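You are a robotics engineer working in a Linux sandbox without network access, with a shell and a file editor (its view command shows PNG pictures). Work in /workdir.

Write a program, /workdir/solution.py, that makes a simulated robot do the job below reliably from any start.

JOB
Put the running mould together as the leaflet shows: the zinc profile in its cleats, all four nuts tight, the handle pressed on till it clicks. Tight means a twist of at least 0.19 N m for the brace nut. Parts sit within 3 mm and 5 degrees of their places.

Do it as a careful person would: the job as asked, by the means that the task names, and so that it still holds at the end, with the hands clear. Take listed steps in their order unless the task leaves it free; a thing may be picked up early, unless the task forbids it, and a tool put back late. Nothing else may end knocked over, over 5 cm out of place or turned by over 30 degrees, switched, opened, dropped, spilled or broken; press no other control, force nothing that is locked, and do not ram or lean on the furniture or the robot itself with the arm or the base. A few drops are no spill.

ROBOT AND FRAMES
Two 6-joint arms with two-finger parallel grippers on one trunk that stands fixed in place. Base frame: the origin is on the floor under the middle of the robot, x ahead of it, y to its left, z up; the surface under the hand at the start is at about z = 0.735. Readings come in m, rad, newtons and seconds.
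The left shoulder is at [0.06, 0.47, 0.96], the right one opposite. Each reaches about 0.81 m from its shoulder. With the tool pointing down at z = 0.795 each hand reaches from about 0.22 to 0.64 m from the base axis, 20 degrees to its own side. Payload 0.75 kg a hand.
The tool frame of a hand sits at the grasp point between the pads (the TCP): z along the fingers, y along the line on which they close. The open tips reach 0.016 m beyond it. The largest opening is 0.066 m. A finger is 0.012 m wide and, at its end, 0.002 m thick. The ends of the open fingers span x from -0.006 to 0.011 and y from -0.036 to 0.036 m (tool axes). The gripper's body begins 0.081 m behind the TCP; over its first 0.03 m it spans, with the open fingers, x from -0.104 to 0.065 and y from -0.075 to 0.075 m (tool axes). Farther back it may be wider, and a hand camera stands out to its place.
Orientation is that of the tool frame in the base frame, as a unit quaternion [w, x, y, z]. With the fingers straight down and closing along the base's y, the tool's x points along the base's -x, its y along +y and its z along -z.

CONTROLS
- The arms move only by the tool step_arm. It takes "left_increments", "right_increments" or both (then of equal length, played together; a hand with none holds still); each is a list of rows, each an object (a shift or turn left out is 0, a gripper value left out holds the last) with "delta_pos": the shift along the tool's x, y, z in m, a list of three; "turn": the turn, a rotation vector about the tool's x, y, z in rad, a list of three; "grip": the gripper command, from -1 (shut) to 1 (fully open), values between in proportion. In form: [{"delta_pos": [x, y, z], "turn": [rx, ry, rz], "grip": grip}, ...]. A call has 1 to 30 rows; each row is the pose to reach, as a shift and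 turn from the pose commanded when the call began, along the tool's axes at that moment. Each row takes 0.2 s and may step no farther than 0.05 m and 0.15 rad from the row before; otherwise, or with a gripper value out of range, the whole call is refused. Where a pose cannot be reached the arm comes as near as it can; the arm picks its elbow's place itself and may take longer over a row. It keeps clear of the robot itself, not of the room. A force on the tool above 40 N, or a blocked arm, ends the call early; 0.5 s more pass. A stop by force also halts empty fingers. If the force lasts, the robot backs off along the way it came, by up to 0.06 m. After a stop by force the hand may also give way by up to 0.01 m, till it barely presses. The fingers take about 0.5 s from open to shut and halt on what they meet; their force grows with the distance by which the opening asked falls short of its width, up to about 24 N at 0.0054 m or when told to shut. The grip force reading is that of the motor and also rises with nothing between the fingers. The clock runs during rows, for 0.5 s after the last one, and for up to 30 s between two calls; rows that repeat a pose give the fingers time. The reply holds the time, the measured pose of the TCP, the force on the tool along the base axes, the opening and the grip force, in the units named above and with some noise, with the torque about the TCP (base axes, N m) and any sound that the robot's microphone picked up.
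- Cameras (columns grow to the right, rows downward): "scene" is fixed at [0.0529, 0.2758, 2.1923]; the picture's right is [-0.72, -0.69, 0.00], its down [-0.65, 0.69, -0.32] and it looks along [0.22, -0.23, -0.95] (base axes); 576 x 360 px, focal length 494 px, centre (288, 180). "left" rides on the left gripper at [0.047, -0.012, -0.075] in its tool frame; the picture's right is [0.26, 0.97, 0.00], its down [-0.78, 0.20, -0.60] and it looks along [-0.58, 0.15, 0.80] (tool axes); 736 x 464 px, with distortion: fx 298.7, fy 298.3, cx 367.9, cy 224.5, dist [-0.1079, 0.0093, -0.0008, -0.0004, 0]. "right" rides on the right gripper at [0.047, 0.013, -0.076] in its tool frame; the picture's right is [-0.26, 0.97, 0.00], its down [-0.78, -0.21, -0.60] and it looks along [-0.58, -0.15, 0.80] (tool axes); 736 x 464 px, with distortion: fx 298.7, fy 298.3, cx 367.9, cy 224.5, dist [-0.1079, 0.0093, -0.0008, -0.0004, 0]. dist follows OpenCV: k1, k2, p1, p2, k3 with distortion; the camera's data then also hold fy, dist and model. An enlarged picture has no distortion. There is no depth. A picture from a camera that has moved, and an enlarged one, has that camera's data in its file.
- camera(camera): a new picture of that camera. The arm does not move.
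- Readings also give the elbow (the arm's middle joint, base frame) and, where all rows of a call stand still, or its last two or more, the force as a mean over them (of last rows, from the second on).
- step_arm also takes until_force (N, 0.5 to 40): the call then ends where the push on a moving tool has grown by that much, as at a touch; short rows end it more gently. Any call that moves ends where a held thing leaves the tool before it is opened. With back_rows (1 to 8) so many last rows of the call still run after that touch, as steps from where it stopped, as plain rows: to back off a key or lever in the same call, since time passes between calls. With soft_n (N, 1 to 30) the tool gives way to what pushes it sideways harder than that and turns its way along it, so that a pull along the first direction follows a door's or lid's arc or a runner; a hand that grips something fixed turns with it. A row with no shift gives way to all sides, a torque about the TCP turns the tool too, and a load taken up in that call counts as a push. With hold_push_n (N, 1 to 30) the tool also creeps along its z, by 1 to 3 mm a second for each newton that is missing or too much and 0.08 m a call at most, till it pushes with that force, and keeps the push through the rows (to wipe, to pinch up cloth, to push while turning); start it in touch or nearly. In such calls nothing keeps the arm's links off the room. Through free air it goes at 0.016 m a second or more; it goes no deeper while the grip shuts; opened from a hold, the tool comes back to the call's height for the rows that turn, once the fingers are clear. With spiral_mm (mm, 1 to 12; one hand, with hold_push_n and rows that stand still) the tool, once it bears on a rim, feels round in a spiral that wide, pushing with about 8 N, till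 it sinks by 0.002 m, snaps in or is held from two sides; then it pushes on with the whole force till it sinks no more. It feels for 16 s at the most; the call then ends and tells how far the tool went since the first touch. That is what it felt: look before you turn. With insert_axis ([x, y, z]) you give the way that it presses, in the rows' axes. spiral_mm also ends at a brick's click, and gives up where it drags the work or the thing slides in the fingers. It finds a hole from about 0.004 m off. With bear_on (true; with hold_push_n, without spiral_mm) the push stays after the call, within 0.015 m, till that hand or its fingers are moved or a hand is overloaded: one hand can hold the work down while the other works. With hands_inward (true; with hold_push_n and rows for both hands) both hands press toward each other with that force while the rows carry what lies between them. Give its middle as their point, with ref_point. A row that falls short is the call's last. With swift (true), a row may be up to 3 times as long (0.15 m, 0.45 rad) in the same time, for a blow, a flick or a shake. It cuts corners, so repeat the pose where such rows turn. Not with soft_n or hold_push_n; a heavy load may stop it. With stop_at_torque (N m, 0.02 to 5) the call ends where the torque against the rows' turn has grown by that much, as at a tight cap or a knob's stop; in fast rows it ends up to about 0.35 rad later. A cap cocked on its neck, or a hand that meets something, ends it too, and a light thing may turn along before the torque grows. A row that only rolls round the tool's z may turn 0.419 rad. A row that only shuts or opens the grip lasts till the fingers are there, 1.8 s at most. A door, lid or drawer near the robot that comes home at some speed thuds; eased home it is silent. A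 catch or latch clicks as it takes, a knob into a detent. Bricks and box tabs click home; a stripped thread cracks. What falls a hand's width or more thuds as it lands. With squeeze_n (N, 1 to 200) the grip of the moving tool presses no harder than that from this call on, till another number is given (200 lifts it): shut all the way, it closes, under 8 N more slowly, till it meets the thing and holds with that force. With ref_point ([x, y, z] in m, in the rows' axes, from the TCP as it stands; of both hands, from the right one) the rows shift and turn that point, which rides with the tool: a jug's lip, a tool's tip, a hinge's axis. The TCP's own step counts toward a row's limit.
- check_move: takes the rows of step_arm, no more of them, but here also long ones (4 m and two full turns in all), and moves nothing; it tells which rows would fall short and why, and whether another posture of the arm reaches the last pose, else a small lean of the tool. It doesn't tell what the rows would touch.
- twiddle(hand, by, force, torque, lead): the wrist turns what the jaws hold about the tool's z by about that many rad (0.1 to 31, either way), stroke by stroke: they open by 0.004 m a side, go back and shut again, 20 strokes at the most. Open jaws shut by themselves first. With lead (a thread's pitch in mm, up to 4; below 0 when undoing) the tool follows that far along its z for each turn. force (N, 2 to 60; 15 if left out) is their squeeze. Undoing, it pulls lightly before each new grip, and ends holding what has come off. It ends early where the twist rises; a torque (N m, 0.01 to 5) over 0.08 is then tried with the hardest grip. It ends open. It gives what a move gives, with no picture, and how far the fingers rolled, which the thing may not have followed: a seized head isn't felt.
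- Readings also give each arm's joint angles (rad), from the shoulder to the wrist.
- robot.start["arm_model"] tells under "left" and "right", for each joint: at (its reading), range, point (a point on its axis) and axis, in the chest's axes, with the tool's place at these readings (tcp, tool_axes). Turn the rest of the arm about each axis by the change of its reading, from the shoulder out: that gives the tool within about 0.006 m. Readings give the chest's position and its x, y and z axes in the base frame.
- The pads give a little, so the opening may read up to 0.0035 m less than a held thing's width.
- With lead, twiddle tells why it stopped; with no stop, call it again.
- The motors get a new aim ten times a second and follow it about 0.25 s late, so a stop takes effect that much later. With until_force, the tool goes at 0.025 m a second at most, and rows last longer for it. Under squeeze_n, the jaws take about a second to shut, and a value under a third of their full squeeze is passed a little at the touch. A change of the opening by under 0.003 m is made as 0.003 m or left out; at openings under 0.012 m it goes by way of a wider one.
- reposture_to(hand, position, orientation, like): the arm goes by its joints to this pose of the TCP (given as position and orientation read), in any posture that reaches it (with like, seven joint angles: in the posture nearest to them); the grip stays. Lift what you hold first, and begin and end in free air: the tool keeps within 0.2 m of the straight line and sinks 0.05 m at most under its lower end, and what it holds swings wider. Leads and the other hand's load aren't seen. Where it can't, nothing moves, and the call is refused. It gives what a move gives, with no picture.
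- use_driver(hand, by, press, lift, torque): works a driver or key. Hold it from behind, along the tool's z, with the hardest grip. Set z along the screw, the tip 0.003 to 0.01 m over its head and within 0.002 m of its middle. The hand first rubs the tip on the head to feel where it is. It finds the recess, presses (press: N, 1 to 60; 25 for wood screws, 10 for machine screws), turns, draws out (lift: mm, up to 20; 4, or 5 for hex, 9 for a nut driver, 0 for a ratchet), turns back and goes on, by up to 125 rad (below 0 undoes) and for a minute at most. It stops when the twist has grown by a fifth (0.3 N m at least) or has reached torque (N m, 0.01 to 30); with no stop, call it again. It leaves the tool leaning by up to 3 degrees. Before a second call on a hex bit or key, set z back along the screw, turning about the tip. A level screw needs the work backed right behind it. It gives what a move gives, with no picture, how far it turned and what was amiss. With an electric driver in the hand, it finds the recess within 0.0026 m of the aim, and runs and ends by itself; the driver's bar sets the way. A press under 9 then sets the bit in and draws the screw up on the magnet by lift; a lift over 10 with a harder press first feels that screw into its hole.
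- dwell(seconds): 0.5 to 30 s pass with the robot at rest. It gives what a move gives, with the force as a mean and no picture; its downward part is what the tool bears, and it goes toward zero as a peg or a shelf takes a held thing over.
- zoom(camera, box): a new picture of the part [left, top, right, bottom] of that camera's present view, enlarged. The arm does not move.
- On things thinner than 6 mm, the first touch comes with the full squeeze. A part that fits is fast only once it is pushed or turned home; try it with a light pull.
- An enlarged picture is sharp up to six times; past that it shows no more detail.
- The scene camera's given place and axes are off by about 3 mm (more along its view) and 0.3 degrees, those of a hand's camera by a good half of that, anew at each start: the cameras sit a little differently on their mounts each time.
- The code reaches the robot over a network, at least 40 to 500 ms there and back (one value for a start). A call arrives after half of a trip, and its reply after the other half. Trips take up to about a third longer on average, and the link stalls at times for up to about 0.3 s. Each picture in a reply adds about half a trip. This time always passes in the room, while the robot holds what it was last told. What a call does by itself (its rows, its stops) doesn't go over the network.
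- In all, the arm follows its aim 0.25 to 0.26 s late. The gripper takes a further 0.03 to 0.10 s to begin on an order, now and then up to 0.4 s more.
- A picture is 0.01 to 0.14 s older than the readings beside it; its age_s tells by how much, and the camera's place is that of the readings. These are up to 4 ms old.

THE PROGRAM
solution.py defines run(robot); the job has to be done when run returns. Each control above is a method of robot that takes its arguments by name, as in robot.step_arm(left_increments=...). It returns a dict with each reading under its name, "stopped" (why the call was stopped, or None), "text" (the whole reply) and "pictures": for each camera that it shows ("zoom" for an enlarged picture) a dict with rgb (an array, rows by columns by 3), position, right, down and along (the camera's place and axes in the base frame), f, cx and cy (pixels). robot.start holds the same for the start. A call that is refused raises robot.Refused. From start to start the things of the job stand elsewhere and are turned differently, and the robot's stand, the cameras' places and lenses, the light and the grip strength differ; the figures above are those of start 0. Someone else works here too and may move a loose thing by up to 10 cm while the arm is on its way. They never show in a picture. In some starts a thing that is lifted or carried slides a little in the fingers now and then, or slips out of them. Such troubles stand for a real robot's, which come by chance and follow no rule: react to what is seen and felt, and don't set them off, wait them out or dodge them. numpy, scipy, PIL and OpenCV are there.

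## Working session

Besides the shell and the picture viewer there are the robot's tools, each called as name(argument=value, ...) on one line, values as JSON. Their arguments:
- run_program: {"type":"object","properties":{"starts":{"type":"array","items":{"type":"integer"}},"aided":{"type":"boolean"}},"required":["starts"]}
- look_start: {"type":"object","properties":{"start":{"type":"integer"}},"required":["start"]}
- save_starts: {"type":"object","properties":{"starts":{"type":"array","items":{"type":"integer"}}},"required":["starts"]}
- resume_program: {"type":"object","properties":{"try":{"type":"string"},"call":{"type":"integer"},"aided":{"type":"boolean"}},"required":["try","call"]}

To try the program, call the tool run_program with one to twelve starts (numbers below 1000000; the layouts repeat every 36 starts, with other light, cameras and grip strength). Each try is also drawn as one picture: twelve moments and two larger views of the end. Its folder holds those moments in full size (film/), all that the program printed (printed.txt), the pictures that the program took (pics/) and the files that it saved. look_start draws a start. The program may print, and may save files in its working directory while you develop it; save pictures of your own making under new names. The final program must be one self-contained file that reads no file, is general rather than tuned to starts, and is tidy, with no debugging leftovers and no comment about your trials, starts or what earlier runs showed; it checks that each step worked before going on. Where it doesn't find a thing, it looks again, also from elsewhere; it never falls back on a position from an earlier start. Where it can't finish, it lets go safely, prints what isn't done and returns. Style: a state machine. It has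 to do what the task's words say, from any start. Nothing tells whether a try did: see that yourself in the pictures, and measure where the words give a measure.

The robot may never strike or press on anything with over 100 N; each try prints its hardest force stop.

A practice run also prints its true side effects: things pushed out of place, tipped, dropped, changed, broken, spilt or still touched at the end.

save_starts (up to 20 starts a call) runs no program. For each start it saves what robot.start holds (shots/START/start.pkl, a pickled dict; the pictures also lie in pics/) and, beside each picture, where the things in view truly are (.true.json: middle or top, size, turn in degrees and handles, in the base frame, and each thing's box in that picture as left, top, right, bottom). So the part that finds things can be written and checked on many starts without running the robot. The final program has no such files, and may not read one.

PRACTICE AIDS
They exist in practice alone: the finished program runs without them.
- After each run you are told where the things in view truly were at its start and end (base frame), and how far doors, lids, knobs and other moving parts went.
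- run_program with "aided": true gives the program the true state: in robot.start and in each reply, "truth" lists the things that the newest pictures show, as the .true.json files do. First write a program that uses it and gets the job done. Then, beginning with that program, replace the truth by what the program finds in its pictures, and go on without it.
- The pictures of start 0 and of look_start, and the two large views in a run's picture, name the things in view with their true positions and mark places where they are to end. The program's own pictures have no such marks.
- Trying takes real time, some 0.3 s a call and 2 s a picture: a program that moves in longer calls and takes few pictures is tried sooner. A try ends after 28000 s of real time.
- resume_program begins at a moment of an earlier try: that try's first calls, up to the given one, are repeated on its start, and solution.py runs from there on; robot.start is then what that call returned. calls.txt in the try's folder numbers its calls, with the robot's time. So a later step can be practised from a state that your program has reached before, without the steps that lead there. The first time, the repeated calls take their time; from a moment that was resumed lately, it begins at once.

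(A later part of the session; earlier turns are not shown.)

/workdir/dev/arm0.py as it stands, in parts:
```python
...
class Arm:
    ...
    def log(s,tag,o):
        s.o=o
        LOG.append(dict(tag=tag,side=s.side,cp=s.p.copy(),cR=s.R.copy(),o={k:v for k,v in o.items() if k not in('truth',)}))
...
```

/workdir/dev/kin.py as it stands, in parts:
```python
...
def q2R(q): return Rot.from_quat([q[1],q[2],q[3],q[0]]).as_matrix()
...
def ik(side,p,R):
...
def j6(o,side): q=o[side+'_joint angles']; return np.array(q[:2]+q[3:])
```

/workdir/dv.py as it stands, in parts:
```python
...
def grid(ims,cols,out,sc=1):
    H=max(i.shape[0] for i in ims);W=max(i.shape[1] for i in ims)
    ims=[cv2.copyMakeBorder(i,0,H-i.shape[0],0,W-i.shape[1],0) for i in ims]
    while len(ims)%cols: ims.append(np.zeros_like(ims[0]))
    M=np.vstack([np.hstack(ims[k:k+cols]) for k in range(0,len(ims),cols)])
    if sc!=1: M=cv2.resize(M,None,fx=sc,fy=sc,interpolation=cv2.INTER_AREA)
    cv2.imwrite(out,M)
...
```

```bash
cd /workdir; cat dv.py tab.py; python tab.py | head -90; cat solution.py | tail -40
```

```text
import pickle,sys,json
for f in ('kin','vis','geo'): exec(open(f'/workdir/dev/{f}.py').read())
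np.set_printoptions(precision=2,suppress=True,linewidth=170)
def draw(pic,bodies,wanted=None,sp=3,rot=True):
    im=(255*(pic.rgb[:,:,::-1]/255.)**.75).astype(np.uint8).copy()
    e=outline(pic,bodies,range(len(bodies)) if wanted is None else wanted,sp)
    for u,v in e['uv']: im[int(round(v)),int(round(u))]=(0,255,0)
    return im[::-1,::-1].copy() if rot else im
def grid(ims,cols,out,sc=1):
    H=max(i.shape[0] for i in ims);W=max(i.shape[1] for i in ims)
    ims=[cv2.copyMakeBorder(i,0,H-i.shape[0],0,W-i.shape[1],0) for i in ims]
    while len(ims)%cols: ims.append(np.zeros_like(ims[0]))
    M=np.vstack([np.hstack(ims[k:k+cols]) for k in range(0,len(ims),cols)])
    if sc!=1: M=cv2.resize(M,None,fx=sc,fy=sc,interpolation=cv2.INTER_AREA)
    cv2.imwrite(out,M)
def tool(e): return pose(q2R(e['o'][e['side']+'_orientation']),e['o'][e['side']+'_position'])
def fill(pic,bodies,rot=False):
    h,w=pic.rgb.shape[:2]; uv=np.mgrid[0:w:2,0:h:2].reshape(2,-1).T
    d=cast(bodies,pic.T[:3,3],pic.rays(uv))[0]; m=np.isfinite(d).reshape((w+1)//2,(h+1)//2).T.astype(np.uint8)
    im=(255*(pic.rgb[:,:,::-1]/255.)**.6).astype(np.uint8).copy()
    cv2.drawContours(im,[c*2 for c in cv2.findContours(m,cv2.RETR_LIST,cv2.CHAIN_APPROX_NONE)[0]],-1,(0,255,0),1); return im
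BACK=(([box((-3000,3000),(-3000,3000),(-100,0),'board',0)]),pose())
def terms(pic,bodies,wanted,reach,sp):
    e=outline(pic,bodies,wanted,sp); tg,cl=match(pic,e,reach)
    e['r']=np.sum((e['uv']-tg)*e['across'],1); e['clear']=cl; e['tg']=tg
    Pc=np.zeros_like(e['point'])
    for b in wanted:
        k=e['body']==b; Pc[k]=carry(inv(pic.T)@bodies[b][1],e['point'][k])
    e['Pc']=Pc; e['g']=jacobian(pic,Pc,e['across']); return e
def fitcam(pic,bodies,wanted,sched,sig=(.01,.01,.01,.05,.05,.05),T0=None):
    T0=pic.T.copy() if T0 is None else T0
    for reach in sched:
        e=terms(pic,bodies,wanted,reach,7)
        J=-np.c_[e['g'],np.cross(e['Pc'],e['g'])]; x=np.zeros(6)
        dT=inv(T0)@pic.T; x0=np.r_[dT[:3,3],rv(dT[:3,:3])]; W=np.diag(1/np.array(sig)**2)*reach**2
        for it in range(8):
            r=e['r']+J@x; s=max(reach*(1-it/9)*.6,.7); w=e['clear']*e['weight']/(1+(r/s)**2)**2
            x=np.linalg.solve((J.T*w)@J+W,-(J.T*w)@e['r']-W@x0)
        pic.T=pic.T@nudge(x)
    r=e['r']+J@x
    return np.mean((np.abs(r)<1.5)*e['clear']) if len(r) else 0,len(r)
def loadpic(path):
    d=json.load(open(path+'.json')); d['rgb']=cv2.imread(path+'.png')[:,:,::-1].copy(); return Picture(d)
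MOUNT={'right':pose(np.array([[-0.26,0.97,0],[-0.78,-0.21,-0.60],[-0.58,-0.15,0.80]]).T,[0.0474,0.012,-0.0756]),'left':pose(np.array([[0.26,0.97,0],[-0.78,0.20,-0.60],[-0.58,0.15,0.80]]).T,[0.0474,-0.0122,-0.0764])}
def rect(pic,T,o,u,v,ur,vr,k=6,step=10,gam=.6):
    U,V=np.meshgrid(np.arange(ur[0]*k,ur[1]*k)/k,np.arange(vr[1]*k,vr[0]*k,-1)/k)
    P=(np.array(o)+U[...,None]*np.array(u)+V[...,None]*np.array(v))*MM
    uv=pic.project(carry(T,P.reshape(-1,3))).reshape(U.shape+(2,)).astype(np.float32)
    im=cv2.remap(pic.rgb[:,:,::-1].copy(),uv[...,0],uv[...,1],cv2.INTER_CUBIC); im=(255*(im/255.)**gam).astype(np.uint8); ov=im.copy()
    for a in range(int(np.ceil(ur[0]/step))*step,ur[1],step):
        x=int((a-ur[0])*k); cv2.line(ov,(x,0),(x,9999),(255,255,0),1); cv2.putText(im,str(a),(x+1,11),0,.38,(0,255,255),1);cv2.putText(ov,str(a),(x+1,11),0,.38,(0,255,255),1)
    for a in range(int(np.ceil(vr[0]/step))*step,vr[1],step):
        y=int((vr[1]-a)*k); cv2.line(ov,(0,y),(9999,y),(255,255,0),1); cv2.putText(im,str(a),(1,y-2),0,.38,(0,255,255),1);cv2.putText(ov,str(a),(1,y-2),0,.38,(0,255,255),1)
    return cv2.addWeighted(im,.7,ov,.3,0)
import json,pickle,sys,numpy as np
for n in range(40):
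    try: s=pickle.load(open(f'shots/{n}/start.pkl','rb'))
    except: continue
    T={}
    for c in ['scene','left','right']:
        for t in json.load(open(f'shots/{n}/pics/000_{c}.true.json'))['things']:
            T[(t['name'],tuple(t['centre']))]=t
    print('---',n,'scene',s['pictures']['scene']['position'],s['pictures']['scene']['f'],'chest',s['chest position'],s['chest axes'][0], 'L',s['left_position'],'R',s['right_position'])
    print('   '+'; '.join(f"{k[0][:8]} {k[1][0]:.3f},{k[1][1]:.3f},{k[1][2]:.3f} y{t['yaw']:.0f}"+(f" t{t['tilt']}" if t['tilt'] else '') for k,t in sorted(T.items())))
--- 0 scene [0.0529 0.2758 2.1923] 494.5 chest [0.0, 0.0001, 0.9598] [1.0, -0.0002, 0.0] L [0.3158, 0.1611, 1.0465] R [0.3617, -0.2101, 1.0248]
   brace nu 0.231,-0.480,0.752 y125; brace nu 0.335,0.403,0.752 y45; brace nu 0.435,0.391,0.752 y-119; brace nu 0.491,-0.201,0.752 y-119; leaflet 0.742,-0.078,0.868 y-93; long bra 0.495,0.260,0.757 y-89; pillar 0.286,0.266,0.774 y-19; pillar 0.566,0.154,0.774 y8; red hand 0.358,-0.350,0.758 y2 t81; running  0.400,-0.040,0.749 y-90; short br 0.435,0.260,0.757 y-92; slipper 0.395,0.030,0.797 y-90; stock 0.486,-0.360,0.797 y-90; zinc pro 0.406,-0.335,0.795 y-90 t2
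--- 1 scene [ 0.2398 -0.3035  1.7857] 330.2 chest [0.0, -0.0001, 0.9599] [1.0, -0.0002, 0.0] L [0.3713, 0.1927, 1.0091] R [0.3245, -0.1416, 0.9943]
   brace nu 0.241,0.240,0.752 y-131; brace nu 0.244,-0.220,0.752 y-131; brace nu 0.381,-0.177,0.752 y117; brace nu 0.550,0.151,0.752 y-117; leaflet 0.735,-0.049,0.868 y-82; long bra 0.495,0.260,0.757 y-89; pillar 0.351,0.357,0.774 y-117; pillar 0.551,0.276,0.774 y-49; red hand 0.429,-0.228,0.758 y103 t81; running  0.400,-0.040,0.749 y-90; short br 0.435,0.260,0.757 y-92; slipper 0.395,0.030,0.797 y-90; stock 0.486,-0.360,0.797 y-90; zinc pro 0.406,-0.335,0.795 y-90 t2
--- 2 scene [-0.0369  0.2898  2.1512] 494.5 chest [-0.0001, -0.0, 0.9599] [1.0, -0.0002, 0.0] L [0.3518, 0.2254, 1.0656] R [0.2849, -0.0528, 1.0408]
   brace nu 0.233,0.231,0.752 y64; brace nu 0.261,0.086,0.752 y92; brace nu 0.316,-0.096,0.752 y157; brace nu 0.324,-0.018,0.752 y96; leaflet 0.714,0.167,0.868 y-96; long bra 0.495,0.410,0.757 y-89; pillar 0.288,0.243,0.774 y-34; pillar 0.545,0.383,0.774 y-79; red hand 0.404,-0.055,0.758 y170 t81; running  0.400,0.110,0.749 y-90; short br 0.435,0.410,0.757 y-92; slipper 0.395,0.180,0.797 y-90; stock 0.486,-0.210,0.797 y-90; zinc pro 0.406,-0.185,0.795 y-90 t2
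--- 3 scene [ 0.1467 -0.1591  1.8052] 376.3 chest [0.0001, -0.0001, 0.9599] [1.0, 0.0, 0.0] L [0.4391, 0.3049, 0.9867] R [0.3508, -0.0445, 0.9845]
   brace nu 0.260,0.406,0.746 y-86 t42; brace nu 0.402,-0.253,0.752 y-152; brace nu 0.425,0.341,0.752 y102; brace nu 0.516,0.006,0.752 y-11; leaflet 0.770,0.107,0.868 y-94; long bra 0.545,0.410,0.757 y-89; pillar 0.354,0.370,0.774 y66; pillar 0.583,0.299,0.774 y-14; red hand 0.364,-0.204,0.758 y170 t81; running  0.450,0.110,0.749 y-90; short br 0.485,0.410,0.757 y-92; slipper 0.445,0.180,0.797 y-90; stock 0.536,-0.210,0.797 y-90; zinc pro 0.456,-0.185,0.795 y-90 t2
--- 4 scene [-0.0469 -0.7361  1.9286] 494.5 chest [-0.0001, -0.0003, 0.9599] [1.0, -0.0002, 0.0] L [0.3264, 0.1374, 1.02] R [0.2663, -0.1152, 1.0857]
   brace nu 0.237,-0.333,0.752 y-88; brace nu 0.306,0.188,0.752 y67; brace nu 0.409,-0.147,0.752 y49; brace nu 0.419,0.429,0.752 y180; long bra 0.495,0.310,0.757 y-89; pillar 0.222,0.174,0.774 y136; pillar 0.343,0.437,0.774 y60; red hand 0.342,-0.284,0.758 y-112 t81; running  0.400,0.010,0.749 y-90; short br 0.435,0.310,0.757 y-92; slipper 0.395,0.080,0.797 y-90; stock 0.486,-0.310,0.797 y-90; zinc pro 0.406,-0.285,0.795 y-90 t2
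--- 5 scene [0.305  0.3443 1.8142] 364.6 chest [0.0, -0.0001, 0.9599] [1.0, -0.0002, 0.0] L [0.3174, 0.157, 1.0614] R [0.4013, -0.1165, 0.9615]
   brace nu 0.361,0.225,0.747 y-154 t55; brace nu 0.478,0.503,0.752 y39; brace nu 0.517,-0.105,0.752 y58; long bra 0.645,0.410,0.757 y-89; pillar 0.430,0.286,0.774 y123; pillar 0.532,0.276,0.774 y-36; red hand 0.456,-0.145,0.758 y-105 t81; running  0.550,0.110,0.749 y-90; short br 0.585,0.410,0.757 y-92; slipper 0.545,0.180,0.797 y-90; stock 0.636,-0.210,0.797 y-90; zinc pro 0.556,-0.185,0.795 y-90 t2
--- 6 scene [ 0.1164 -0.2796  1.7677] 444.6 chest [-0.0, -0.0001, 0.96] [1.0, -0.0002, 0.0] L [0.3267, 0.1378, 1.011] R [0.3296, -0.1285, 1.0417]
   brace nu 0.246,0.282,0.752 y71; brace nu 0.384,-0.124,0.752 y-58; brace nu 0.487,0.277,0.752 y-16; brace nu 0.497,-0.352,0.752 y81; leaflet 0.701,0.020,0.868 y-82; long bra 0.445,0.310,0.757 y-89; pillar 0.306,0.178,0.774 y154; pillar 0.328,0.273,0.774 y103; red hand 0.301,-0.200,0.758 y-174 t81; running  0.350,0.010,0.749 y-90; short br 0.385,0.310,0.757 y-92; slipper 0.345,0.080,0.797 y-90; stock 0.436,-0.310,0.797 y-90; zinc pro 0.356,-0.285,0.795 y-90 t2
--- 7 scene [ 0.2208 -0.2686  1.8454] 427.8 chest [-0.0, -0.0, 0.9599] [1.0, -0.0002, 0.0] L [0.3241, 0.1421, 1.0419] R [0.2617, -0.1249, 1.0915]
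   brace nu 0.317,0.370,0.752 y-134; brace nu 0.330,-0.215,0.752 y-178; brace nu 0.384,-0.184,0.752 y123; brace nu 0.481,0.126,0.752 y-66; long bra 0.545,0.260,0.757 y-89; pillar 0.324,0.138,0.774 y75; pillar 0.426,0.181,0.774 y-3; red hand 0.500,-0.175,0.758 y114 t81; running  0.450,-0.040,0.749 y-90; short br 0.485,0.260,0.757 y-92; slipper 0.445,0.030,0.797 y-90; stock 0.536,-0.360,0.797 y-90; zinc pro 0.456,-0.335,0.795 y-90 t2
--- 8 scene [ 0.0198 -0.2098  1.7961] 442.6 chest [0.0, -0.0, 0.9601] [1.0, 0.0, 0.0] L [0.3356, 0.1131, 1.011] R [0.3144, -0.1636, 1.0831]
   brace nu 0.270,-0.181,0.752 y18; brace nu 0.353,0.385,0.752 y-63; brace nu 0.368,-0.224,0.752 y-46; brace nu 0.520,0.105,0.752 y162; long bra 0.495,0.260,0.757 y-89; pillar 0.229,0.331,0.774 y-166; pillar 0.623,0.205,0.745 y87 t90; red hand 0.449,-0.172,0.758 y20 t81; running  0.400,-0.040,0.749 y-90; short br 0.435,0.260,0.757 y-92; slipper 0.395,0.030,0.797 y-90; stock 0.486,-0.360,0.797 y-90; zinc pro 0.406,-0.335,0.795 y-90 t2
--- 9 scene [ 0.0856 -0.3619  2.1379] 494.5 chest [-0.0001, -0.0001, 0.96] [1.0, -0.0002, 0.0] L [0.2643, 0.1198, 1.0867] R [0.3315, -0.1245, 1.0536]
   brace nu 0.293,-0.139,0.752 y93; brace nu 0.333,0.154,0.752 y65; brace nu 0.392,0.188,0.752 y-131; brace nu 0.403,-0.184,0.752 y138; long bra 0.545,0.260,0.757 y-89; pillar 0.413,0.386,0.774 y55; pillar 0.587,0.166,0.774 y131; red hand 0.408,-0.367,0.758 y-112 t81; running  0.450,-0.040,0.749 y-90; short br 0.485,0.260,0.757 y-92; slipper 0.445,0.030,0.797 y-90; stock 0.536,-0.360,0.797 y-90; zinc pro 0.456,-0.335,0.795 y-90 t2
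--- 10 scene [0.1204 0.0259 1.8428] 418.4 chest [0.0001, -0.0, 0.9599] [1.0, -0.0002, 0.0] L [0.2725, 0.1008, 1.0793] R [0.3502, -0.2285, 1.0756]
   brace nu 0.320,0.191,0.752 y177; brace nu 0.323,-0.232,0.752 y1; brace nu 0.330,-0.516,0.752 y150; brace nu 0.380,0.342,0.752 y-48; long bra 0.495,0.210,0.757 y-89; pillar 0.232,0.187,0.774 y110; pillar 0.316,0.088,0.774 y-165; red hand 0.374,-0.252,0.758 y57 t81; running  0.400,-0.090,0.749 y-90; short br 0.435,0.210,0.757 y-92; slipper 0.395,-0.020,0.797 y-90; stock 0.486,-0.410,0.797 y-90; zinc pro 0.406,-0.385,0.795 y-90 t2
--- 11 scene [ 0.1753 -0.3424  1.8387] 365.0 chest [0.0003, 0.0001, 0.9599] [1.0, -0.0002, 0.0] L [0.3234, 0.1436, 1.0135] R [0.3227, -0.1463, 1.0075]
   brace nu 0.297,-0.104,0.752 y80; brace nu 0.340,-0.293,0.752 y-167; brace nu 0.458,-0.147,0.752 y74; brace nu 0.488,0.341,0.752 y8; long bra 0.545,0.210,0.757 y-89; pillar 0.355,0.355,0.774 y90; pillar 0.475,0.096,0.774 y-161; red hand 0.546,-0.252,0.758 y-17 t81; running  0.450,-0.090,0.749 y-90; short br 0.485,0.210,0.757 y-92; slipper 0.445,-0.020,0.797 y-90; stock 0.536,-0.410,0.797 y-90; zinc pro 0.456,-0.385,0.795 y-90 t2
--- 12 scene [0.2881 0.1882 1.896 ] 418.8 chest [-0.0001, -0.0001, 0.96] [1.0, -0.0002, 0.0] L [0.3587, 0.215, 1.0465] R [0.3475, -0.0678, 1.017]
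   brace nu 0.368,0.068,0.752 y-170; brace nu 0.462,0.502,0.752 y40; brace nu 0.463,-0.159,0.752 y63; brace nu 0.649,-0.287,0.752 y178; long bra 0.595,0.360,0.757 y-89; pillar 0.387,0.193,0.774 y167; pillar 0.412,0.431,0.774 y-76; red hand 0.449,-0.073,0.758 y-17 t81; running  0.500,0.060,0.749 y-90; short br 0.535,0.360,0.757 y-92; slipper 0.495,0.130,0.797 y-90; stock 0.586,-0.260,0.797 y-90; zinc pro 0.506,-0.235,0.795 y-90 t2
--- 13 scene [ 0.1216 -0.2863  2.0966] 463.9 chest [-0.0, 0.0001, 0.9599] [1.0, -0.0002, 0.0] L [0.4681, 0.312, 0.9986] R [0.3328, -0.121, 1.0373]
   brace nu 0.406,-0.359,0.752 y-170; brace nu 0.418,0.189,0.752 y37; brace nu 0.487,0.441,0.752 y131; brace nu 0.542,-0.310,0.752 y174; leaflet 0.810,0.137,0.868 y-87; long bra 0.595,0.360,0.757 y-89; pillar 0.648,0.283,0.774 y78; pillar 0.673,0.357,0.774 y-72; red hand 0.473,-0.073,0.758 y-70 t81; running  0.500,0.060,0.749 y-90; short br 0.535,0.360,0.757 y-92; slipper 0.495,0.130,0.797 y-90; stock 0.586,-0.260,0.797 y-90; zinc pro 0.506,-0.235,0.795 y-90 t2
--- 14 scene [ 0.1573 -0.0478  1.8577] 456.9 chest [-0.0, -0.0, 0.96] [1.0, -0.0002, 0.0] L [0.4011, 0.3419, 1.0203] R [0.3532, -0.0022, 0.9595]
   brace nu 0.256,0.202,0.752 y39; brace nu 0.354,0.495,0.752 y-177; brace nu 0.359,-0.151,0.752 y8; brace nu 0.359,0.017,0.752 y-137; leaflet 0.715,-0.010,0.868 y-94; long bra 0.495,0.360,0.757 y-89; pillar 0.237,0.255,0.774 y37; pillar 0.295,0.437,0.774 y131; red hand 0.426,-0.104,0.758 y-40 t81; running  0.400,0.060,0.749 y-90; short br 0.435,0.360,0.757 y-92; slipper 0.395,0.130,0.797 y-90; stock 0.486,-0.260,0.797 y-90; zinc pro 0.406,-0.235,0.795 y-90 t2
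--- 15 scene [ 0.2464 -0.1296  1.8487] 337.7 chest [0.0001, -0.0, 0.9599] [1.0, 0.0, 0.0] L [0.3346, 0.2516, 1.0714] R [0.3504, -0.0473, 0.9608]
   brace nu 0.290,0.518,0.752 y77; brace nu 0.299,-0.242,0.752 y-12; brace nu 0.381,0.530,0.752 y22; brace nu 0.391,-0.173,0.752 y178; long bra 0.545,0.410,0.757 y-89; pillar 0.592,0.405,0.774 y124; pillar 0.608,0.468,0.774 y-5; red hand 0.488,-0.049,0.758 y-154 t81; running  0.450,0.110,0.749 y-90; short br 0.485,0.410,0.757 y-92; slipper 0.445,0.180,0.797 y-90; stock 0.536,-0.210,0.797 y-90; zinc pro 0.456,-0.185,0.795 y-90 t2
--- 16 scene [-0.01   -0.8645  1.4007] 467.4 chest [0.0, -0.0001, 0.96] [1.0, -0.0002, 0.0] L [0.336, 0.1119, 1.0444] R [0.344, -0.2377, 1.0472]
   brace nu 0.255,0.132,0.752 y-143; brace nu 0.259,0.055,0.752 y32; brace nu 0.340,-0.451,0.752 y142; brace nu 0.589,-0.436,0.747 y-78 t49; long bra 0.495,0.210,0.757 y-89; pillar 0.291,0.349,0.774 y39; pillar 0.337,0.348,0.774 y165; red hand 0.357,-0.312,0.758 y162 t81; running  0.400,-0.090,0.749 y-90; short br 0.435,0.210,0.757 y-92; slipper 0.395,-0.020,0.797 y-90; stock 0.486,-0.410,0.797 y-90; zinc pro 0.406,-0.385,0.795 y-90 t2
--- 17 scene [ 0.2051 -0.2413  1.8377] 332.4 chest [-0.0001, 0.0001, 0.96] [1.0, 0.0, 0.0] L [0.3182, 0.1557, 1.0637] R [0.339, -0.1015, 1.0328]
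   brace nu 0.274,0.457,0.752 y-156; brace nu 0.356,0.328,0.752 y-66; brace nu 0.390,-0.187,0.752 y5; brace nu 0.438,-0.436,0.752 y105; long bra 0.495,0.310,0.757 y-89; pillar 0.280,0.143,0.774 y176; pillar 0.346,0.215,0.774 y-165; red hand 0.290,-0.193,0.758 y165 t81; running  0.400,0.010,0.749 y-90; short br 0.435,0.310,0.757 y-92; slipper 0.395,0.080,0.797 y-90; stock 0.486,-0.310,0.797 y-90; zinc pro 0.406,-0.285,0.795 y-90 t2
--- 18 scene [ 0.135  -0.0546  1.8099] 410.3 chest [-0.0001, 0.0, 0.96] [1.0, 0.0, 0.0] L [0.289, 0.0237, 1.0558] R [0.3781, -0.3407, 1.0267]
   brace nu 0.281,0.080,0.752 y46; brace nu 0.484,-0.247,0.752 y28; brace nu 0.623,0.148,0.752 y-40; brace nu 0.645,-0.353,0.747 y98 t90; long bra 0.545,0.210,0.757 y-89; pillar 0.340,0.129,0.774 y80; pillar 0.499,-0.134,0.774 y-26; red hand 0.398,-0.270,0.758 y58 t81; running  0.450,-0.090,0.749 y-90; short br 0.485,0.210,0.757 y-92; slipper 0.445,-0.020,0.797 y-90; stock 0.536,-0.410,0.797 y-90; zinc pro 0.456,-0.385,0.795 y-90 t2
--- 19 scene [-0.2801 -0.7272  1.8441] 494.5 chest [0.0, 0.0001, 0.9599] [1.0, -0.0002, 0.0] L [0.3699, 0.1954, 1.0266] R [0.3373, -0.1072, 1.0058]
   brace nu 0.259,-0.371,0.752 y-26; brace nu 0.367,-0.265,0.752 y-58; brace nu 0.391,0.182,0.752 y-91; brace nu 0.544,0.279,0.752 y-139; leaflet 0.727,0.123,0.868 y-90; long bra 0.495,0.310,0.757 y-89; pillar 0.274,0.426,0.774 y57; red hand 0.347,-0.129,0.758 y-5 t81; running  0.400,0.010,0.749 y-90; short br 0.435,0.310,0.757 y-92; slipper 0.395,0.080,0.797 y-90; stock 0.486,-0.310,0.797 y-90; zinc pro 0.406,-0.285,0.795 y-90 t2
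--- 20 scene [ 0.088  -0.8283  1.1062] 494.5 chest [0.0, -0.0, 0.9599] [1.0, 0.0, 0.0] L [0.3518, 0.3343, 1.0035] R [0.2847, -0.0577, 1.0566]
   brace nu 0.317,0.459,0.752 y-31; brace nu 0.336,0.336,0.752 y-154; brace nu 0.358,-0.166,0.752 y124; brace nu 0.458,0.036,0.752 y-134; long bra 0.495,0.410,0.757 y-89; pillar 0.276,0.503,0.774 y78; pillar 0.579,0.278,0.774 y-108; red hand 0.359,-0.078,0.758 y-1 t81; running  0.400,0.110,0.749 y-90; short br 0.435,0.410,0.757 y-92; slipper 0.395,0.180,0.797 y-90; stock 0.486,-0.210,0.797 y-90; zinc pro 0.406,-0.185,0.795 y-90 t2
--- 21 scene [0.2827 0.2474 1.8479] 301.9 chest [0.0, 0.0, 0.9599] [1.0, -0.0002, 0.0] L [0.3583, 0.2165, 0.9953] R [0.2858, -0.0488, 1.0412]
   brace nu 0.394,-0.123,0.752 y-20; brace nu 0.435,-0.429,0.752 y164; brace nu 0.553,0.173,0.752 y35; brace nu 0.642,0.233,0.752 y-9; long bra 0.595,0.310,0.757 y-89; pillar 0.331,0.393,0.774 y46; pillar 0.450,0.404,0.774 y139; red hand 0.512,-0.122,0.758 y-68 t81; running  0.500,0.010,0.749 y-90; short br 0.535,0.310,0.757 y-92; slipper 0.495,0.080,0.797 y-90; stock 0.586,-0.310,0.797 y-90; zinc pro 0.506,-0.285,0.795 y-90 t2
--- 22 scene [ 0.2453 -0.156   1.8416] 423.7 chest [-0.0002, -0.0002, 0.9601] [1.0, -0.0002, 0.0] L [0.3441, 0.085, 1.0259] R [0.3078, -0.1754, 1.0597]
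   brace nu 0.431,0.115,0.752 y55; brace nu 0.470,-0.265,0.752 y-70; brace nu 0.542,0.145,0.752 y83; brace nu 0.590,-0.148,0.752 y-59; long bra 0.595,0.260,0.757 y-89; pillar 0.339,0.080,0.774 y-140; pillar 0.349,0.197,0.774 y142; red hand 0.507,-0.219,0.758 y88 t81; running  0.500,-0.040,0.749 y-90; short br 0.535,0.260,0.757 y-92; slipper 0.495,0.030,0.797 y-90; stock 0.586,-0.360,0.797 y-90; zinc pro 0.506,-0.335,0.795 y-90 t2
--- 23 scene [ 0.1481 -0.0695  1.7968] 398.7 chest [-0.0001, 0.0, 0.96] [1.0, -0.0002, 0.0] L [0.3783, 0.3074, 1.0674] R [0.2894, -0.0204, 1.0504]
   brace nu 0.221,0.280,0.752 y178; brace nu 0.235,-0.208,0.752 y-50; brace nu 0.481,-0.059,0.752 y91; brace nu 0.538,0.393,0.752 y179; long bra 0.495,0.410,0.757 y-89; pillar 0.349,0.367,0.774 y134; pillar 0.509,0.236,0.774 y33; red hand 0.419,-0.074,0.758 y-50 t81; running  0.400,0.110,0.749 y-90; short br 0.435,0.410,0.757 y-92; slipper 0.395,0.180,0.797 y-90; stock 0.486,-0.210,0.797 y-90; zinc pro 0.406,-0.185,0.795 y-90 t2
--- 24 scene [ 0.0229 -0.0608  1.8471] 431.4 chest [-0.0, -0.0001, 0.96] [1.0, -0.0002, 0.0] L [0.3594, 0.2144, 1.0373] R [0.2836, -0.0613, 1.0594]
   brace nu 0.200,-0.224,0.752 y-57; brace nu 0.238,0.188,0.752 y125; brace nu 0.310,-0.308,0.752 y-35; brace nu 0.324,0.177,0.752 y116; leaflet 0.709,0.098,0.868 y-93; long bra 0.445,0.310,0.757 y-89; pillar 0.309,0.459,0.774 y-72; pillar 0.496,0.311,0.774 y-131; red hand 0.314,-0.153,0.758 y-134 t81; running  0.350,0.010,0.749 y-90; short br 0.385,0.310,0.757 y-92; slipper 0.345,0.080,0.797 y-90; stock 0.436,-0.310,0.797 y-90; zinc pro 0.356,-0.285,0.795 y-90 t2
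--- 25 scene [ 0.0929 -0.078   2.1848] 494.5 chest [0.0001, 0.0, 0.9599] [1.0, -0.0002, 0.0] L [0.3259, 0.1388, 1.0368] R [0.3696, -0.1954, 1.0376]
   brace nu 0.427,-0.473,0.752 y35; brace nu 0.453,0.407,0.752 y81; brace nu 0.587,-0.188,0.752 y-77; brace nu 0.671,0.267,0.752 y69; long bra 0.595,0.260,0.757 y-89; pillar 0.447,-0.086,0.774 y-78; pillar 0.536,0.371,0.774 y-95; red hand 0.423,-0.234,0.758 y-49 t81; running  0.500,-0.040,0.749 y-90; short br 0.535,0.260,0.757 y-92; slipper 0.495,0.030,0.797 y-90; stock 0.586,-0.360,0.797 y-90; zinc pro 0.506,-0.335,0.795 y-90 t2
--- 26 scene [ 0.0399 -0.0567  2.194 ] 494.5 chest [0.0, 0.0004, 0.96] [1.0, -0.0002, 0.0] L [0.3373, 0.1081, 1.0427] R [0.3534, -0.2235, 1.0537]
   brace nu 0.275,0.189,0.752 y49; brace nu 0.414,-0.450,0.752 y-67; brace nu 0.471,-0.524,0.752 y-106; brace nu 0.604,0.064,0.752 y106; long bra 0.545,0.210,0.757 y-89; pillar 0.293,0.327,0.774 y12; pillar 0.396,0.339,0.774 y104; red hand 0.356,-0.257,0.758 y-127 t81; running  0.450,-0.090,0.749 y-90; short br 0.485,0.210,0.757 y-92; slipper 0.445,-0.020,0.797 y-90; stock 0.536,-0.410,0.797 y-90; zinc pro 0.456,-0.385,0.795 y-90 t2
--- 27 scene [ 0.0407 -0.0895  2.2089] 494.5 chest [0.0001, -0.0001, 0.96] [1.0, -0.0002, 0.0] L [0.335, 0.1148, 1.0347] R [0.349, -0.2312, 1.0385]
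   brace nu 0.290,-0.419,0.752 y39; brace nu 0.294,-0.094,0.752 y-162; brace nu 0.306,0.351,0.752 y32; brace nu 0.392,-0.166,0.752 y31; long bra 0.495,0.210,0.757 y-89; pillar 0.269,0.130,0.774 y177; pillar 0.540,0.255,0.774 y-60; red hand 0.343,-0.266,0.758 y159 t81; running  0.400,-0.090,0.749 y-90; short br 0.435,0.210,0.757 y-92; slipper 0.395,-0.020,0.797 y-90; stock 0.486,-0.410,0.797 y-90; zinc pro 0.406,-0.385,0.795 y-90 t2
--- 28 scene [0.0179 0.0444 1.8911] 404.3 chest [-0.0, 0.0001, 0.96] [1.0, -0.0002, 0.0] L [0.4116, 0.4085, 1.0144] R [0.3536, -0.0021, 0.9606]
   brace nu 0.222,-0.101,0.752 y177; brace nu 0.248,0.352,0.752 y-175; brace nu 0.251,0.549,0.752 y-113; brace nu 0.310,-0.150,0.752 y-23; leaflet 0.750,0.144,0.868 y-101; long bra 0.495,0.410,0.757 y-89; pillar 0.317,0.306,0.774 y120; pillar 0.629,0.430,0.745 y90 t90; red hand 0.390,-0.042,0.758 y-14 t81; running  0.400,0.110,0.749 y-90; short br 0.435,0.410,0.757 y-92; slipper 0.395,0.180,0.797 y-90; stock 0.486,-0.210,0.797 y-90; zinc pro 0.406,-0.185,0.795 y-90 t2
--- 29 scene [0.2724 0.1362 1.8715] 479.0 chest [-0.0001, 0.0001, 0.9599] [1.0, 0.0, 0.0] L [0.3304, 0.1282, 1.0301] R [0.3333, -0.1207, 1.033]
   brace nu 0.334,0.352,0.752 y-64; brace nu 0.339,0.269,0.752 y77; brace nu 0.465,-0.104,0.752 y112; brace nu 0.496,-0.184,0.752 y55; long bra 0.595,0.310,0.757 y-89; pillar 0.342,0.228,0.774 y-78; pillar 0.465,0.214,0.774 y54; red hand 0.434,-0.300,0.758 y-31 t81; running  0.500,0.010,0.749 y-90; short br 0.535,0.310,0.757 y-92; slipper 0.495,0.080,0.797 y-90; stock 0.586,-0.310,0.797 y-90; zinc pro 0.506,-0.285,0.795 y-90 t2
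--- 30 scene [-0.0611 -0.7674  1.3015] 480.9 chest [0.0001, -0.0001, 0.96] [1.0, -0.0002, 0.0] L [0.3472, 0.0676, 0.9609] R [0.403, -0.2408, 0.9902]
   brace nu 0.334,0.419,0.745 y114 t16; brace nu 0.345,0.365,0.752 y148; brace nu 0.350,-0.387,0.752 y-27; leaflet 0.714,-0.110,0.868 y-91; long bra 0.495,0.260,0.757 y-89; pillar 0.317,-0.099,0.774 y165; pillar 0.563,0.240,0.774 y-155; red hand 0.296,-0.188,0.758 y113 t81; running  0.400,-0.040,0.749 y-90; short br 0.435,0.260,0.757 y-92; slipper 0.395,0.030,0.797 y-90; stock 0.486,-0.360,0.797 y-90; zinc pro 0.406,-0.335,0.795 y-90 t2
--- 31 scene [-0.0472 -0.0696  2.1352] 494.5 chest [0.0001, 0.0002, 0.96] [1.0, -0.0002, 0.0] L [0.3324, 0.1223, 0.9985] R [0.3722, -0.1893, 0.9911]
   brace nu 0.312,0.145,0.747 y144 t51; brace nu 0.421,0.194,0.752 y-7; brace nu 0.447,-0.429,0.752 y-17; brace nu 0.466,-0.129,0.752 y147; long bra 0.595,0.310,0.757 y-89; pillar 0.358,0.227,0.774 y103; pillar 0.369,0.021,0.774 y28; red hand 0.396,-0.132,0.758 y-132 t81; running  0.500,0.010,0.749 y-90; short br 0.535,0.310,0.757 y-92; slipper 0.495,0.080,0.797 y-90; stock 0.586,-0.310,0.797 y-90; zinc pro 0.506,-0.285,0.795 y-90 t2
--- 32 scene [ 0.0976 -0.1345  1.8461] 438.0 chest [0.0, -0.0001, 0.9602] [1.0, -0.0002, 0.0] L [0.3278, 0.134, 1.0041] R [0.2644, -0.1188, 1.0787]
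   brace nu 0.303,0.372,0.752 y-147; brace nu 0.351,0.185,0.752 y102; brace nu 0.435,-0.231,0.752 y-180; brace nu 0.652,-0.347,0.747 y-82 t90; long bra 0.545,0.260,0.757 y-89; pillar 0.322,-0.029,0.774 y12; pillar 0.341,0.458,0.745 y-3 t90; red hand 0.406,-0.377,0.758 y117 t81; running  0.450,-0.040,0.749 y-90; short br 0.485,0.260,0.757 y-92; slipper 0.445,0.030,0.797 y-90; stock 0.536,-0.360,0.797 y-90; zinc pro 0.456,-0.335,0.795 y-90 t2
--- 33 scene [ 0.2714 -0.1258  1.814 ] 412.5 chest [-0.0001, -0.0001, 0.96] [1.0, -0.0002, 0.0] L [0.3465, 0.0735, 1.0127] R [0.3459, -0.236, 1.0659]
   brace nu 0.340,0.186,0.752 y-108; brace nu 0.456,-0.155,0.752 y57; brace nu 0.541,-0.407,0.752 y-3; brace nu 0.689,0.189,0.747 y-151 t52; long bra 0.595,0.210,0.757 y-89; pillar 0.411,0.038,0.774 y41; pillar 0.419,0.306,0.774 y-12; red hand 0.486,-0.256,0.758 y-82 t81; running  0.500,-0.090,0.749 y-90; short br 0.535,0.210,0.757 y-92; slipper 0.495,-0.020,0.797 y-90; stock 0.586,-0.410,0.797 y-90; zinc pro 0.506,-0.385,0.795 y-90 t2
--- 34 scene [0.0254 0.1951 1.7946] 352.7 chest [-0.0, 0.0002, 0.9598] [1.0, -0.0002, 0.0] L [0.3689, 0.1971, 0.9975] R [0.392, -0.1451, 0.9614]
   brace nu 0.209,-0.323,0.752 y-41; brace nu 0.307,-0.332,0.752 y135; brace nu 0.529,0.314,0.752 y-122; leaflet 0.692,0.018,0.868 y-89; long bra 0.445,0.310,0.757 y-89; pillar 0.239,0.230,0.774 y-23; pillar 0.277,0.377,0.774 y-170; red hand 0.268,-0.148,0.758 y-69 t81; running  0.350,0.010,0.749 y-90; short br 0.385,0.310,0.757 y-92; slipper 0.345,0.080,0.797 y-90; stock 0.436,-0.310,0.797 y-90; zinc pro 0.356,-0.285,0.795 y-90 t2
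--- 35 scene [0.2216 0.2015 1.8191] 355.9 chest [0.0001, -0.0003, 0.96] [1.0, -0.0002, 0.0] L [0.334, 0.1187, 0.988] R [0.3561, -0.2197, 1.0623]
   brace nu 0.330,0.059,0.752 y-116; brace nu 0.459,-0.122,0.752 y49; brace nu 0.539,-0.315,0.752 y-54; brace nu 0.696,0.240,0.747 y94 t90; long bra 0.595,0.260,0.757 y-89; pillar 0.346,0.179,0.774 y12; pillar 0.408,0.313,0.774 y38; red hand 0.605,-0.212,0.758 y38 t81; running  0.500,-0.040,0.749 y-90; short br 0.535,0.260,0.757 y-92; slipper 0.495,0.030,0.797 y-90; stock 0.586,-0.360,0.797 y-90; zinc pro 0.506,-0.335,0.795 y-90 t2
--- 36 scene [ 0.0115 -0.2138  1.8351] 464.7 chest [0.0001, 0.0001, 0.9599] [1.0, -0.0002, 0.0] L [0.3236, 0.1442, 1.0144] R [0.2647, -0.1191, 1.0798]
   brace nu 0.231,-0.480,0.752 y125; brace nu 0.335,0.403,0.752 y45; brace nu 0.435,0.391,0.752 y-119; brace nu 0.491,-0.201,0.752 y-119; long bra 0.495,0.260,0.757 y-89; pillar 0.286,0.266,0.774 y-19; pillar 0.566,0.154,0.774 y8; red hand 0.358,-0.350,0.758 y2 t81; running  0.400,-0.040,0.749 y-90; short br 0.435,0.260,0.757 y-92; slipper 0.395,0.030,0.797 y-90; stock 0.486,-0.360,0.797 y-90; zinc pro 0.406,-0.335,0.795 y-90 t2
--- 37 scene [ 0.1395 -0.2167  1.7828] 403.3 chest [-0.0002, -0.0001, 0.9601] [1.0, 0.0, 0.0] L [0.3732, 0.1889, 0.9846] R [0.3791, -0.1768, 1.007]
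   brace nu 0.241,0.240,0.752 y-131; brace nu 0.244,-0.220,0.752 y-131; brace nu 0.381,-0.177,0.752 y117; brace nu 0.550,0.151,0.752 y-117; leaflet 0.735,-0.049,0.868 y-82; long bra 0.495,0.260,0.757 y-89; pillar 0.351,0.357,0.774 y-117; pillar 0.551,0.276,0.774 y-49; red hand 0.429,-0.228,0.758 y103 t81; running  0.400,-0.040,0.749 y-90; short br 0.435,0.260,0.757 y-92; slipper 0.395,0.030,0.797 y-90; stock 0.486,-0.360,0.797 y-90; zinc pro 0.406,-0.335,0.795 y-90 t2
--- 38 scene [-0.1064 -0.2112  2.1054] 494.5 chest [0.0001, 0.0, 0.9599] [1.0, 0.0, 0.0] L [0.3843, 0.3424, 1.0844] R [0.3469, -0.0703, 1.0331]
   brace nu 0.233,0.231,0.752 y64; brace nu 0.261,0.086,0.752 y92; brace nu 0.316,-0.096,0.752 y157; brace nu 0.324,-0.018,0.752 y97; long bra 0.495,0.410,0.757 y-89; pillar 0.288,0.243,0.774 y-34; pillar 0.545,0.383,0.774 y-79; red hand 0.404,-0.055,0.758 y170 t81; running  0.400,0.110,0.749 y-90; short br 0.435,0.410,0.757 y-92; slipper 0.395,0.180,0.797 y-90; stock 0.486,-0.210,0.797 y-90; zinc pro 0.406,-0.185,0.795 y-90 t2
--- 39 scene [ 0.1663 -0.1727  1.8054] 382.9 chest [-0.0, -0.0, 0.9601] [1.0, -0.0002, 0.0] L [0.3608, 0.2119, 1.0458] R [0.2864, -0.0451, 1.0514]
   brace nu 0.260,0.406,0.746 y-86 t42; brace nu 0.402,-0.253,0.752 y-152; brace nu 0.425,0.341,0.752 y102; brace nu 0.516,0.006,0.752 y-11; long bra 0.545,0.410,0.757 y-89; pillar 0.354,0.370,0.774 y66; pillar 0.583,0.299,0.774 y-14; red hand 0.364,-0.204,0.758 y170 t81; running  0.450,0.110,0.749 y-90; short br 0.485,0.410,0.757 y-92; slipper 0.445,0.180,0.797 y-90; stock 0.536,-0.210,0.797 y-90; zinc pro 0.456,-0.185,0.795 y-90 t2
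        d=p-s.p; w=rv(s.R.T@R)
        n=int(max(1,np.ceil(np.linalg.norm(d)/step),np.ceil(np.linalg.norm(w)/astep)))
        P=[(s.p+d*(i+1)/n,s.R@ex(w*(i+1)/n)) for i in range(n)]; P+=[P[-1]]*hold
        for k in range(0,len(P),30):
            o=s.rows(P[k:k+30],grip,tag,**kw)
            if o['stopped']: print('STOP',o['stopped']); break
        return o
    def pose(s): return np.array(s.o[s.side+'_position']),q2R(s.o[s.side+'_orientation'])
    def cam(s,tag='cam'):
        o=s.r.camera(camera=s.side); LOG.append(dict(tag=tag,side=s.side,cp=s.p.copy(),cR=s.R.copy(),o=s.o,pic=o['pictures'][s.side],truth=o.get('truth'))); return o['pictures'][s.side]
    def zoom(s,box,tag='zoom'):
        o=s.r.zoom(camera=s.side,box=[int(b) for b in box]); LOG.append(dict(tag=tag,side=s.side,cp=s.p.copy(),cR=s.R.copy(),o=s.o,pic=o['pictures']['zoom'],truth=o.get('truth'))); return o['pictures']['zoom']
def save(): pickle.dump(LOG,open('log.pkl','wb'))
def proj(pic,P):
    d=np.array(P)-pic['position']
    x,y=d@pic['right']/(d@pic['along']),d@pic['down']/(d@pic['along'])
    if 'dist' in pic:
        k=pic['dist']; r2=x*x+y*y; s=1+k[0]*r2+k[1]*r2*r2; x,y=x*s,y*s
    return pic['f']*x+pic['cx'],pic['f']*y+pic['cy']
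np.set_printoptions(precision=4,suppress=True,linewidth=150)
def run(robot):
    L=Arm(robot,'left'); R=Arm(robot,'right')
    L.sync([0.3,0.4,1.05],DOWN)
    o=R.sync([0.42,-0.12,0.93],rz(0.6)@ry(-15*D)@DOWN)
    q0=ik('right',R.p,R.R)
    for j in range(6):
        a=[0.001,0.0025,0.0012,0.0015,0.0015,0.0015][j]
        for k in list(range(1,21))+list(range(19,-1,-1)):
            q=q0.copy(); q[j]+=a*k
            o=R.rows([fk('right',q)],tag=f'j{j}')
    for k in range(3):
        o=robot.dwell(seconds=5); R.log('dwell',o)
    # slow ramps
    for j in range(6):
        for s in (1,-1,1,-1):
            q=ik('right',R.p,R.R); P=[]
            for k in range(10):
                q[j]+=s*0.006; P.append(fk('right',q))
            R.rows(P,tag=f'r{j}')
    save()
```

View /workdir/start0/pics/000_scene.png

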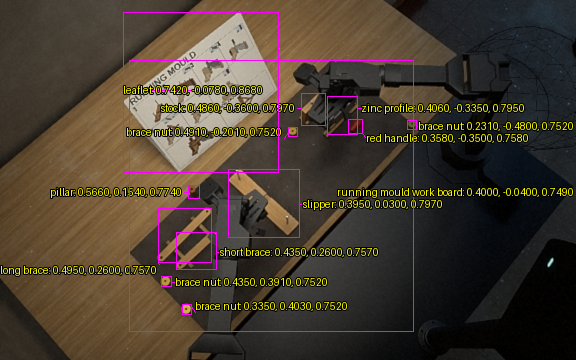

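```bash
cd /workdir; cat > t.py <<'E'
exec(open('dv.py').read())
import matplotlib; matplotlib.use('Agg'); import matplotlib.pyplot as plt
fig,ax=plt.subplots(2,6,figsize=(20,8))
for r,run in enumerate(['010_start0','010_start7']):
    L=pickle.load(open(f'runs/{run}/log.pkl','rb'))
    for j in range(6):
        E=[e for e in L if e['tag']==f'j{j}']
        c=np.array([ik('right',e['cp'],e['cR']) for e in E]); 
        q=np.array([ik('right',np.array(e['o']['right_position']),q2R(e['o']['right_orientation'])) for e in E])
        qq=np.array([j6(e['o'],'right') for e in E])
        ax[r,j].plot((c[:,j]-c[0,j])*1e3,(q[:,j]-c[0,j])*1e3,'.-'); ax[r,j].plot((c[:,j]-c[0,j])*1e3,(qq[:,j]-c[0,j])*1e3,'x'); ax[r,j].grid(); ax[r,j].set_title(f'j{j+1}')
plt.tight_layout(); plt.savefig('pics/t.png',dpi=70)
print(L[5]['o']['text'])
E
python t.py
```

```text
Traceback (most recent call last):
  File "/workdir/t.py", line 2, in <module>
    import matplotlib; matplotlib.use('Agg'); import matplotlib.pyplot as plt
    ^^^^^^^^^^^^^^^^^
ModuleNotFoundError: No module named 'matplotlib'
```

View /workdir/pics/t.png

```text
The path /workdir/pics/t.png does not exist. Please provide a valid path.
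```

```bash
cd /workdir; cat > t.py <<'E'
exec(open('dv.py').read())
np.set_printoptions(precision=1,linewidth=250)
for r,run in enumerate(['010_start0','010_start7']):
    L=pickle.load(open(f'runs/{run}/log.pkl','rb'))
    for j in (0,1,2,4):
        E=[e for e in L if e['tag']==f'j{j}']
        c=np.array([ik('right',e['cp'],e['cR']) for e in E]); 
        q=np.array([ik('right',np.array(e['o']['right_position']),q2R(e['o']['right_orientation'])) for e in E])
        print(j,'c',(c[:,j]-c[0,j])[:3]*1e3,'q',' '.join('%.0f'%v for v in (q[:,j]-c[0,j])*1e3))
    for j in range(6):
        E=[e for e in L if e['tag']==f'r{j}']
        c=np.array([ik('right',e['cp'],e['cR']) for e in E]); 
        q=np.array([ik('right',np.array(e['o']['right_position']),q2R(e['o']['right_orientation'])) for e in E])
        print('ramp',j,(q-c)[:,j]*1e3)
print(L[5]['o']['text']); print(L[5]['o'].keys())
E
python t.py
```

```text
0 c [0. 1. 2.] q -4 -2 -1 -1 -1 1 3 3 3 6 8 8 8 8 9 11 12 14 15 16 17 17 16 16 16 16 15 15 13 12 11 9 8 6 4 4 4 3 3 2
1 c [0.  2.5 5. ] q 11 12 12 12 13 16 17 21 25 26 28 29 29 32 36 39 41 46 46 54 54 54 55 56 55 55 54 54 54 54 53 54 53 53 53 52 51 50 40 40
2 c [0.  1.2 2.4] q 3 3 3 6 4 6 9 10 11 13 14 13 14 16 16 22 23 23 23 23 24 24 24 25 25 25 22 22 19 19 17 16 15 11 9 10 9 9 11 9
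4 c [0.  1.5 3. ] q -7 -7 -7 6 9 10 7 7 7 9 8 8 18 18 19 19 18 17 17 28 28 26 26 26 19 18 18 19 20 13 13 13 9 10 7 7 5 4 5 2
ramp 0 [-1.9  4.6 -2.2  3.8]
ramp 1 [ 0.9 47.2  7.7 41.3]
ramp 2 [-1.8  9.2  4.2  8.6]
ramp 3 [-1.  -0.3  1.4  1.2]
ramp 4 [-6.3  4.4  0.5 10.5]
ramp 5 [ -1.8   5.  -12.2  -2.2]
0 c [0. 1. 2.] q 1 1 1 1 1 1 2 5 5 6 8 10 9 10 11 12 13 15 16 17 16 16 16 16 17 17 17 14 14 13 13 13 8 8 6 5 3 2 3 3
1 c [0.  2.5 5. ] q 9 8 10 10 12 16 18 18 26 24 25 31 35 35 37 41 44 49 49 49 49 49 50 50 50 51 51 51 51 51 50 50 49 49 48 49 49 47 46 46
2 c [0.  1.2 2.4] q 2 2 2 2 8 7 7 8 8 8 9 13 12 16 15 20 24 23 24 22 22 22 20 22 21 20 21 20 20 19 20 18 17 13 12 12 10 12 12 11
4 c [0.  1.5 3. ] q 2 2 2 2 -0 -1 11 12 12 10 10 10 10 21 22 23 21 21 21 21 23 23 23 21 21 21 22 23 15 15 15 16 16 16 8 8 7 7 7 5
ramp 0 [-2.9  3.8 -3.2  2.9]
ramp 1 [ 3.1 47.8  4.7 47.2]
ramp 2 [-1.5  9.8  1.3  9.1]
ramp 3 [-5.   5.9 -5.7  6.5]
ramp 4 [-7.8 12.4 -4.2  8.7]
ramp 5 [-7.7  9.5 -5.9 11.5]
time: 6.7
left_position: [0.3009, 0.399, 1.0444]
left_orientation: [-0.012, 0.0, 1.0, 0.003]
left_wrist_force: [5.7, -2.1, 1.9]
left_moment: [-0.01, 0.08, 0.05]
left_width: 0.0659
left_grasp_force: 0.1
left_joint angles: [0.286, -0.337, 0.0, 1.97, 0.0, 1.534, 0.286]
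left_elbow: [0.019, 0.482, 1.2631]
right_position: [0.4182, -0.1194, 0.9272]
right_orientation: [0.12, -0.296, 0.947, 0.038]
right_wrist_force: [0.1, -0.2, 2.1]
right_moment: [-0.11, 0.06, -0.02]
right_width: 0.0659
right_grasp_force: 0.0
right_joint angles: [0.794, 0.384, 0.0, 1.511, -0.056, 0.998, 0.211]
right_elbow: [0.1769, -0.3509, 1.2161]
right joints allow a turn about the tool's z of: [2.793, -3.142]
chest position: [-0.0, -0.0, 0.9599]
chest axes: [[1.0, 0.0, 0.0], [0.0, 1.0, 0.0], [0.0, 0.0, 1.0]]
dict_keys(['stopped', 'text', 'time', 'left_position', 'left_orientation', 'left_wrist_force', 'left_moment', 'left_width', 'left_grasp_force', 'left_joint angles', 'left_elbow', 'right_position', 'right_orientation', 'right_wrist_force', 'right_moment', 'right_width', 'right_grasp_force', 'right_joint angles', 'right_elbow', "right joints allow a turn about the tool's z of", 'chest position', 'chest axes', 'pictures'])
```

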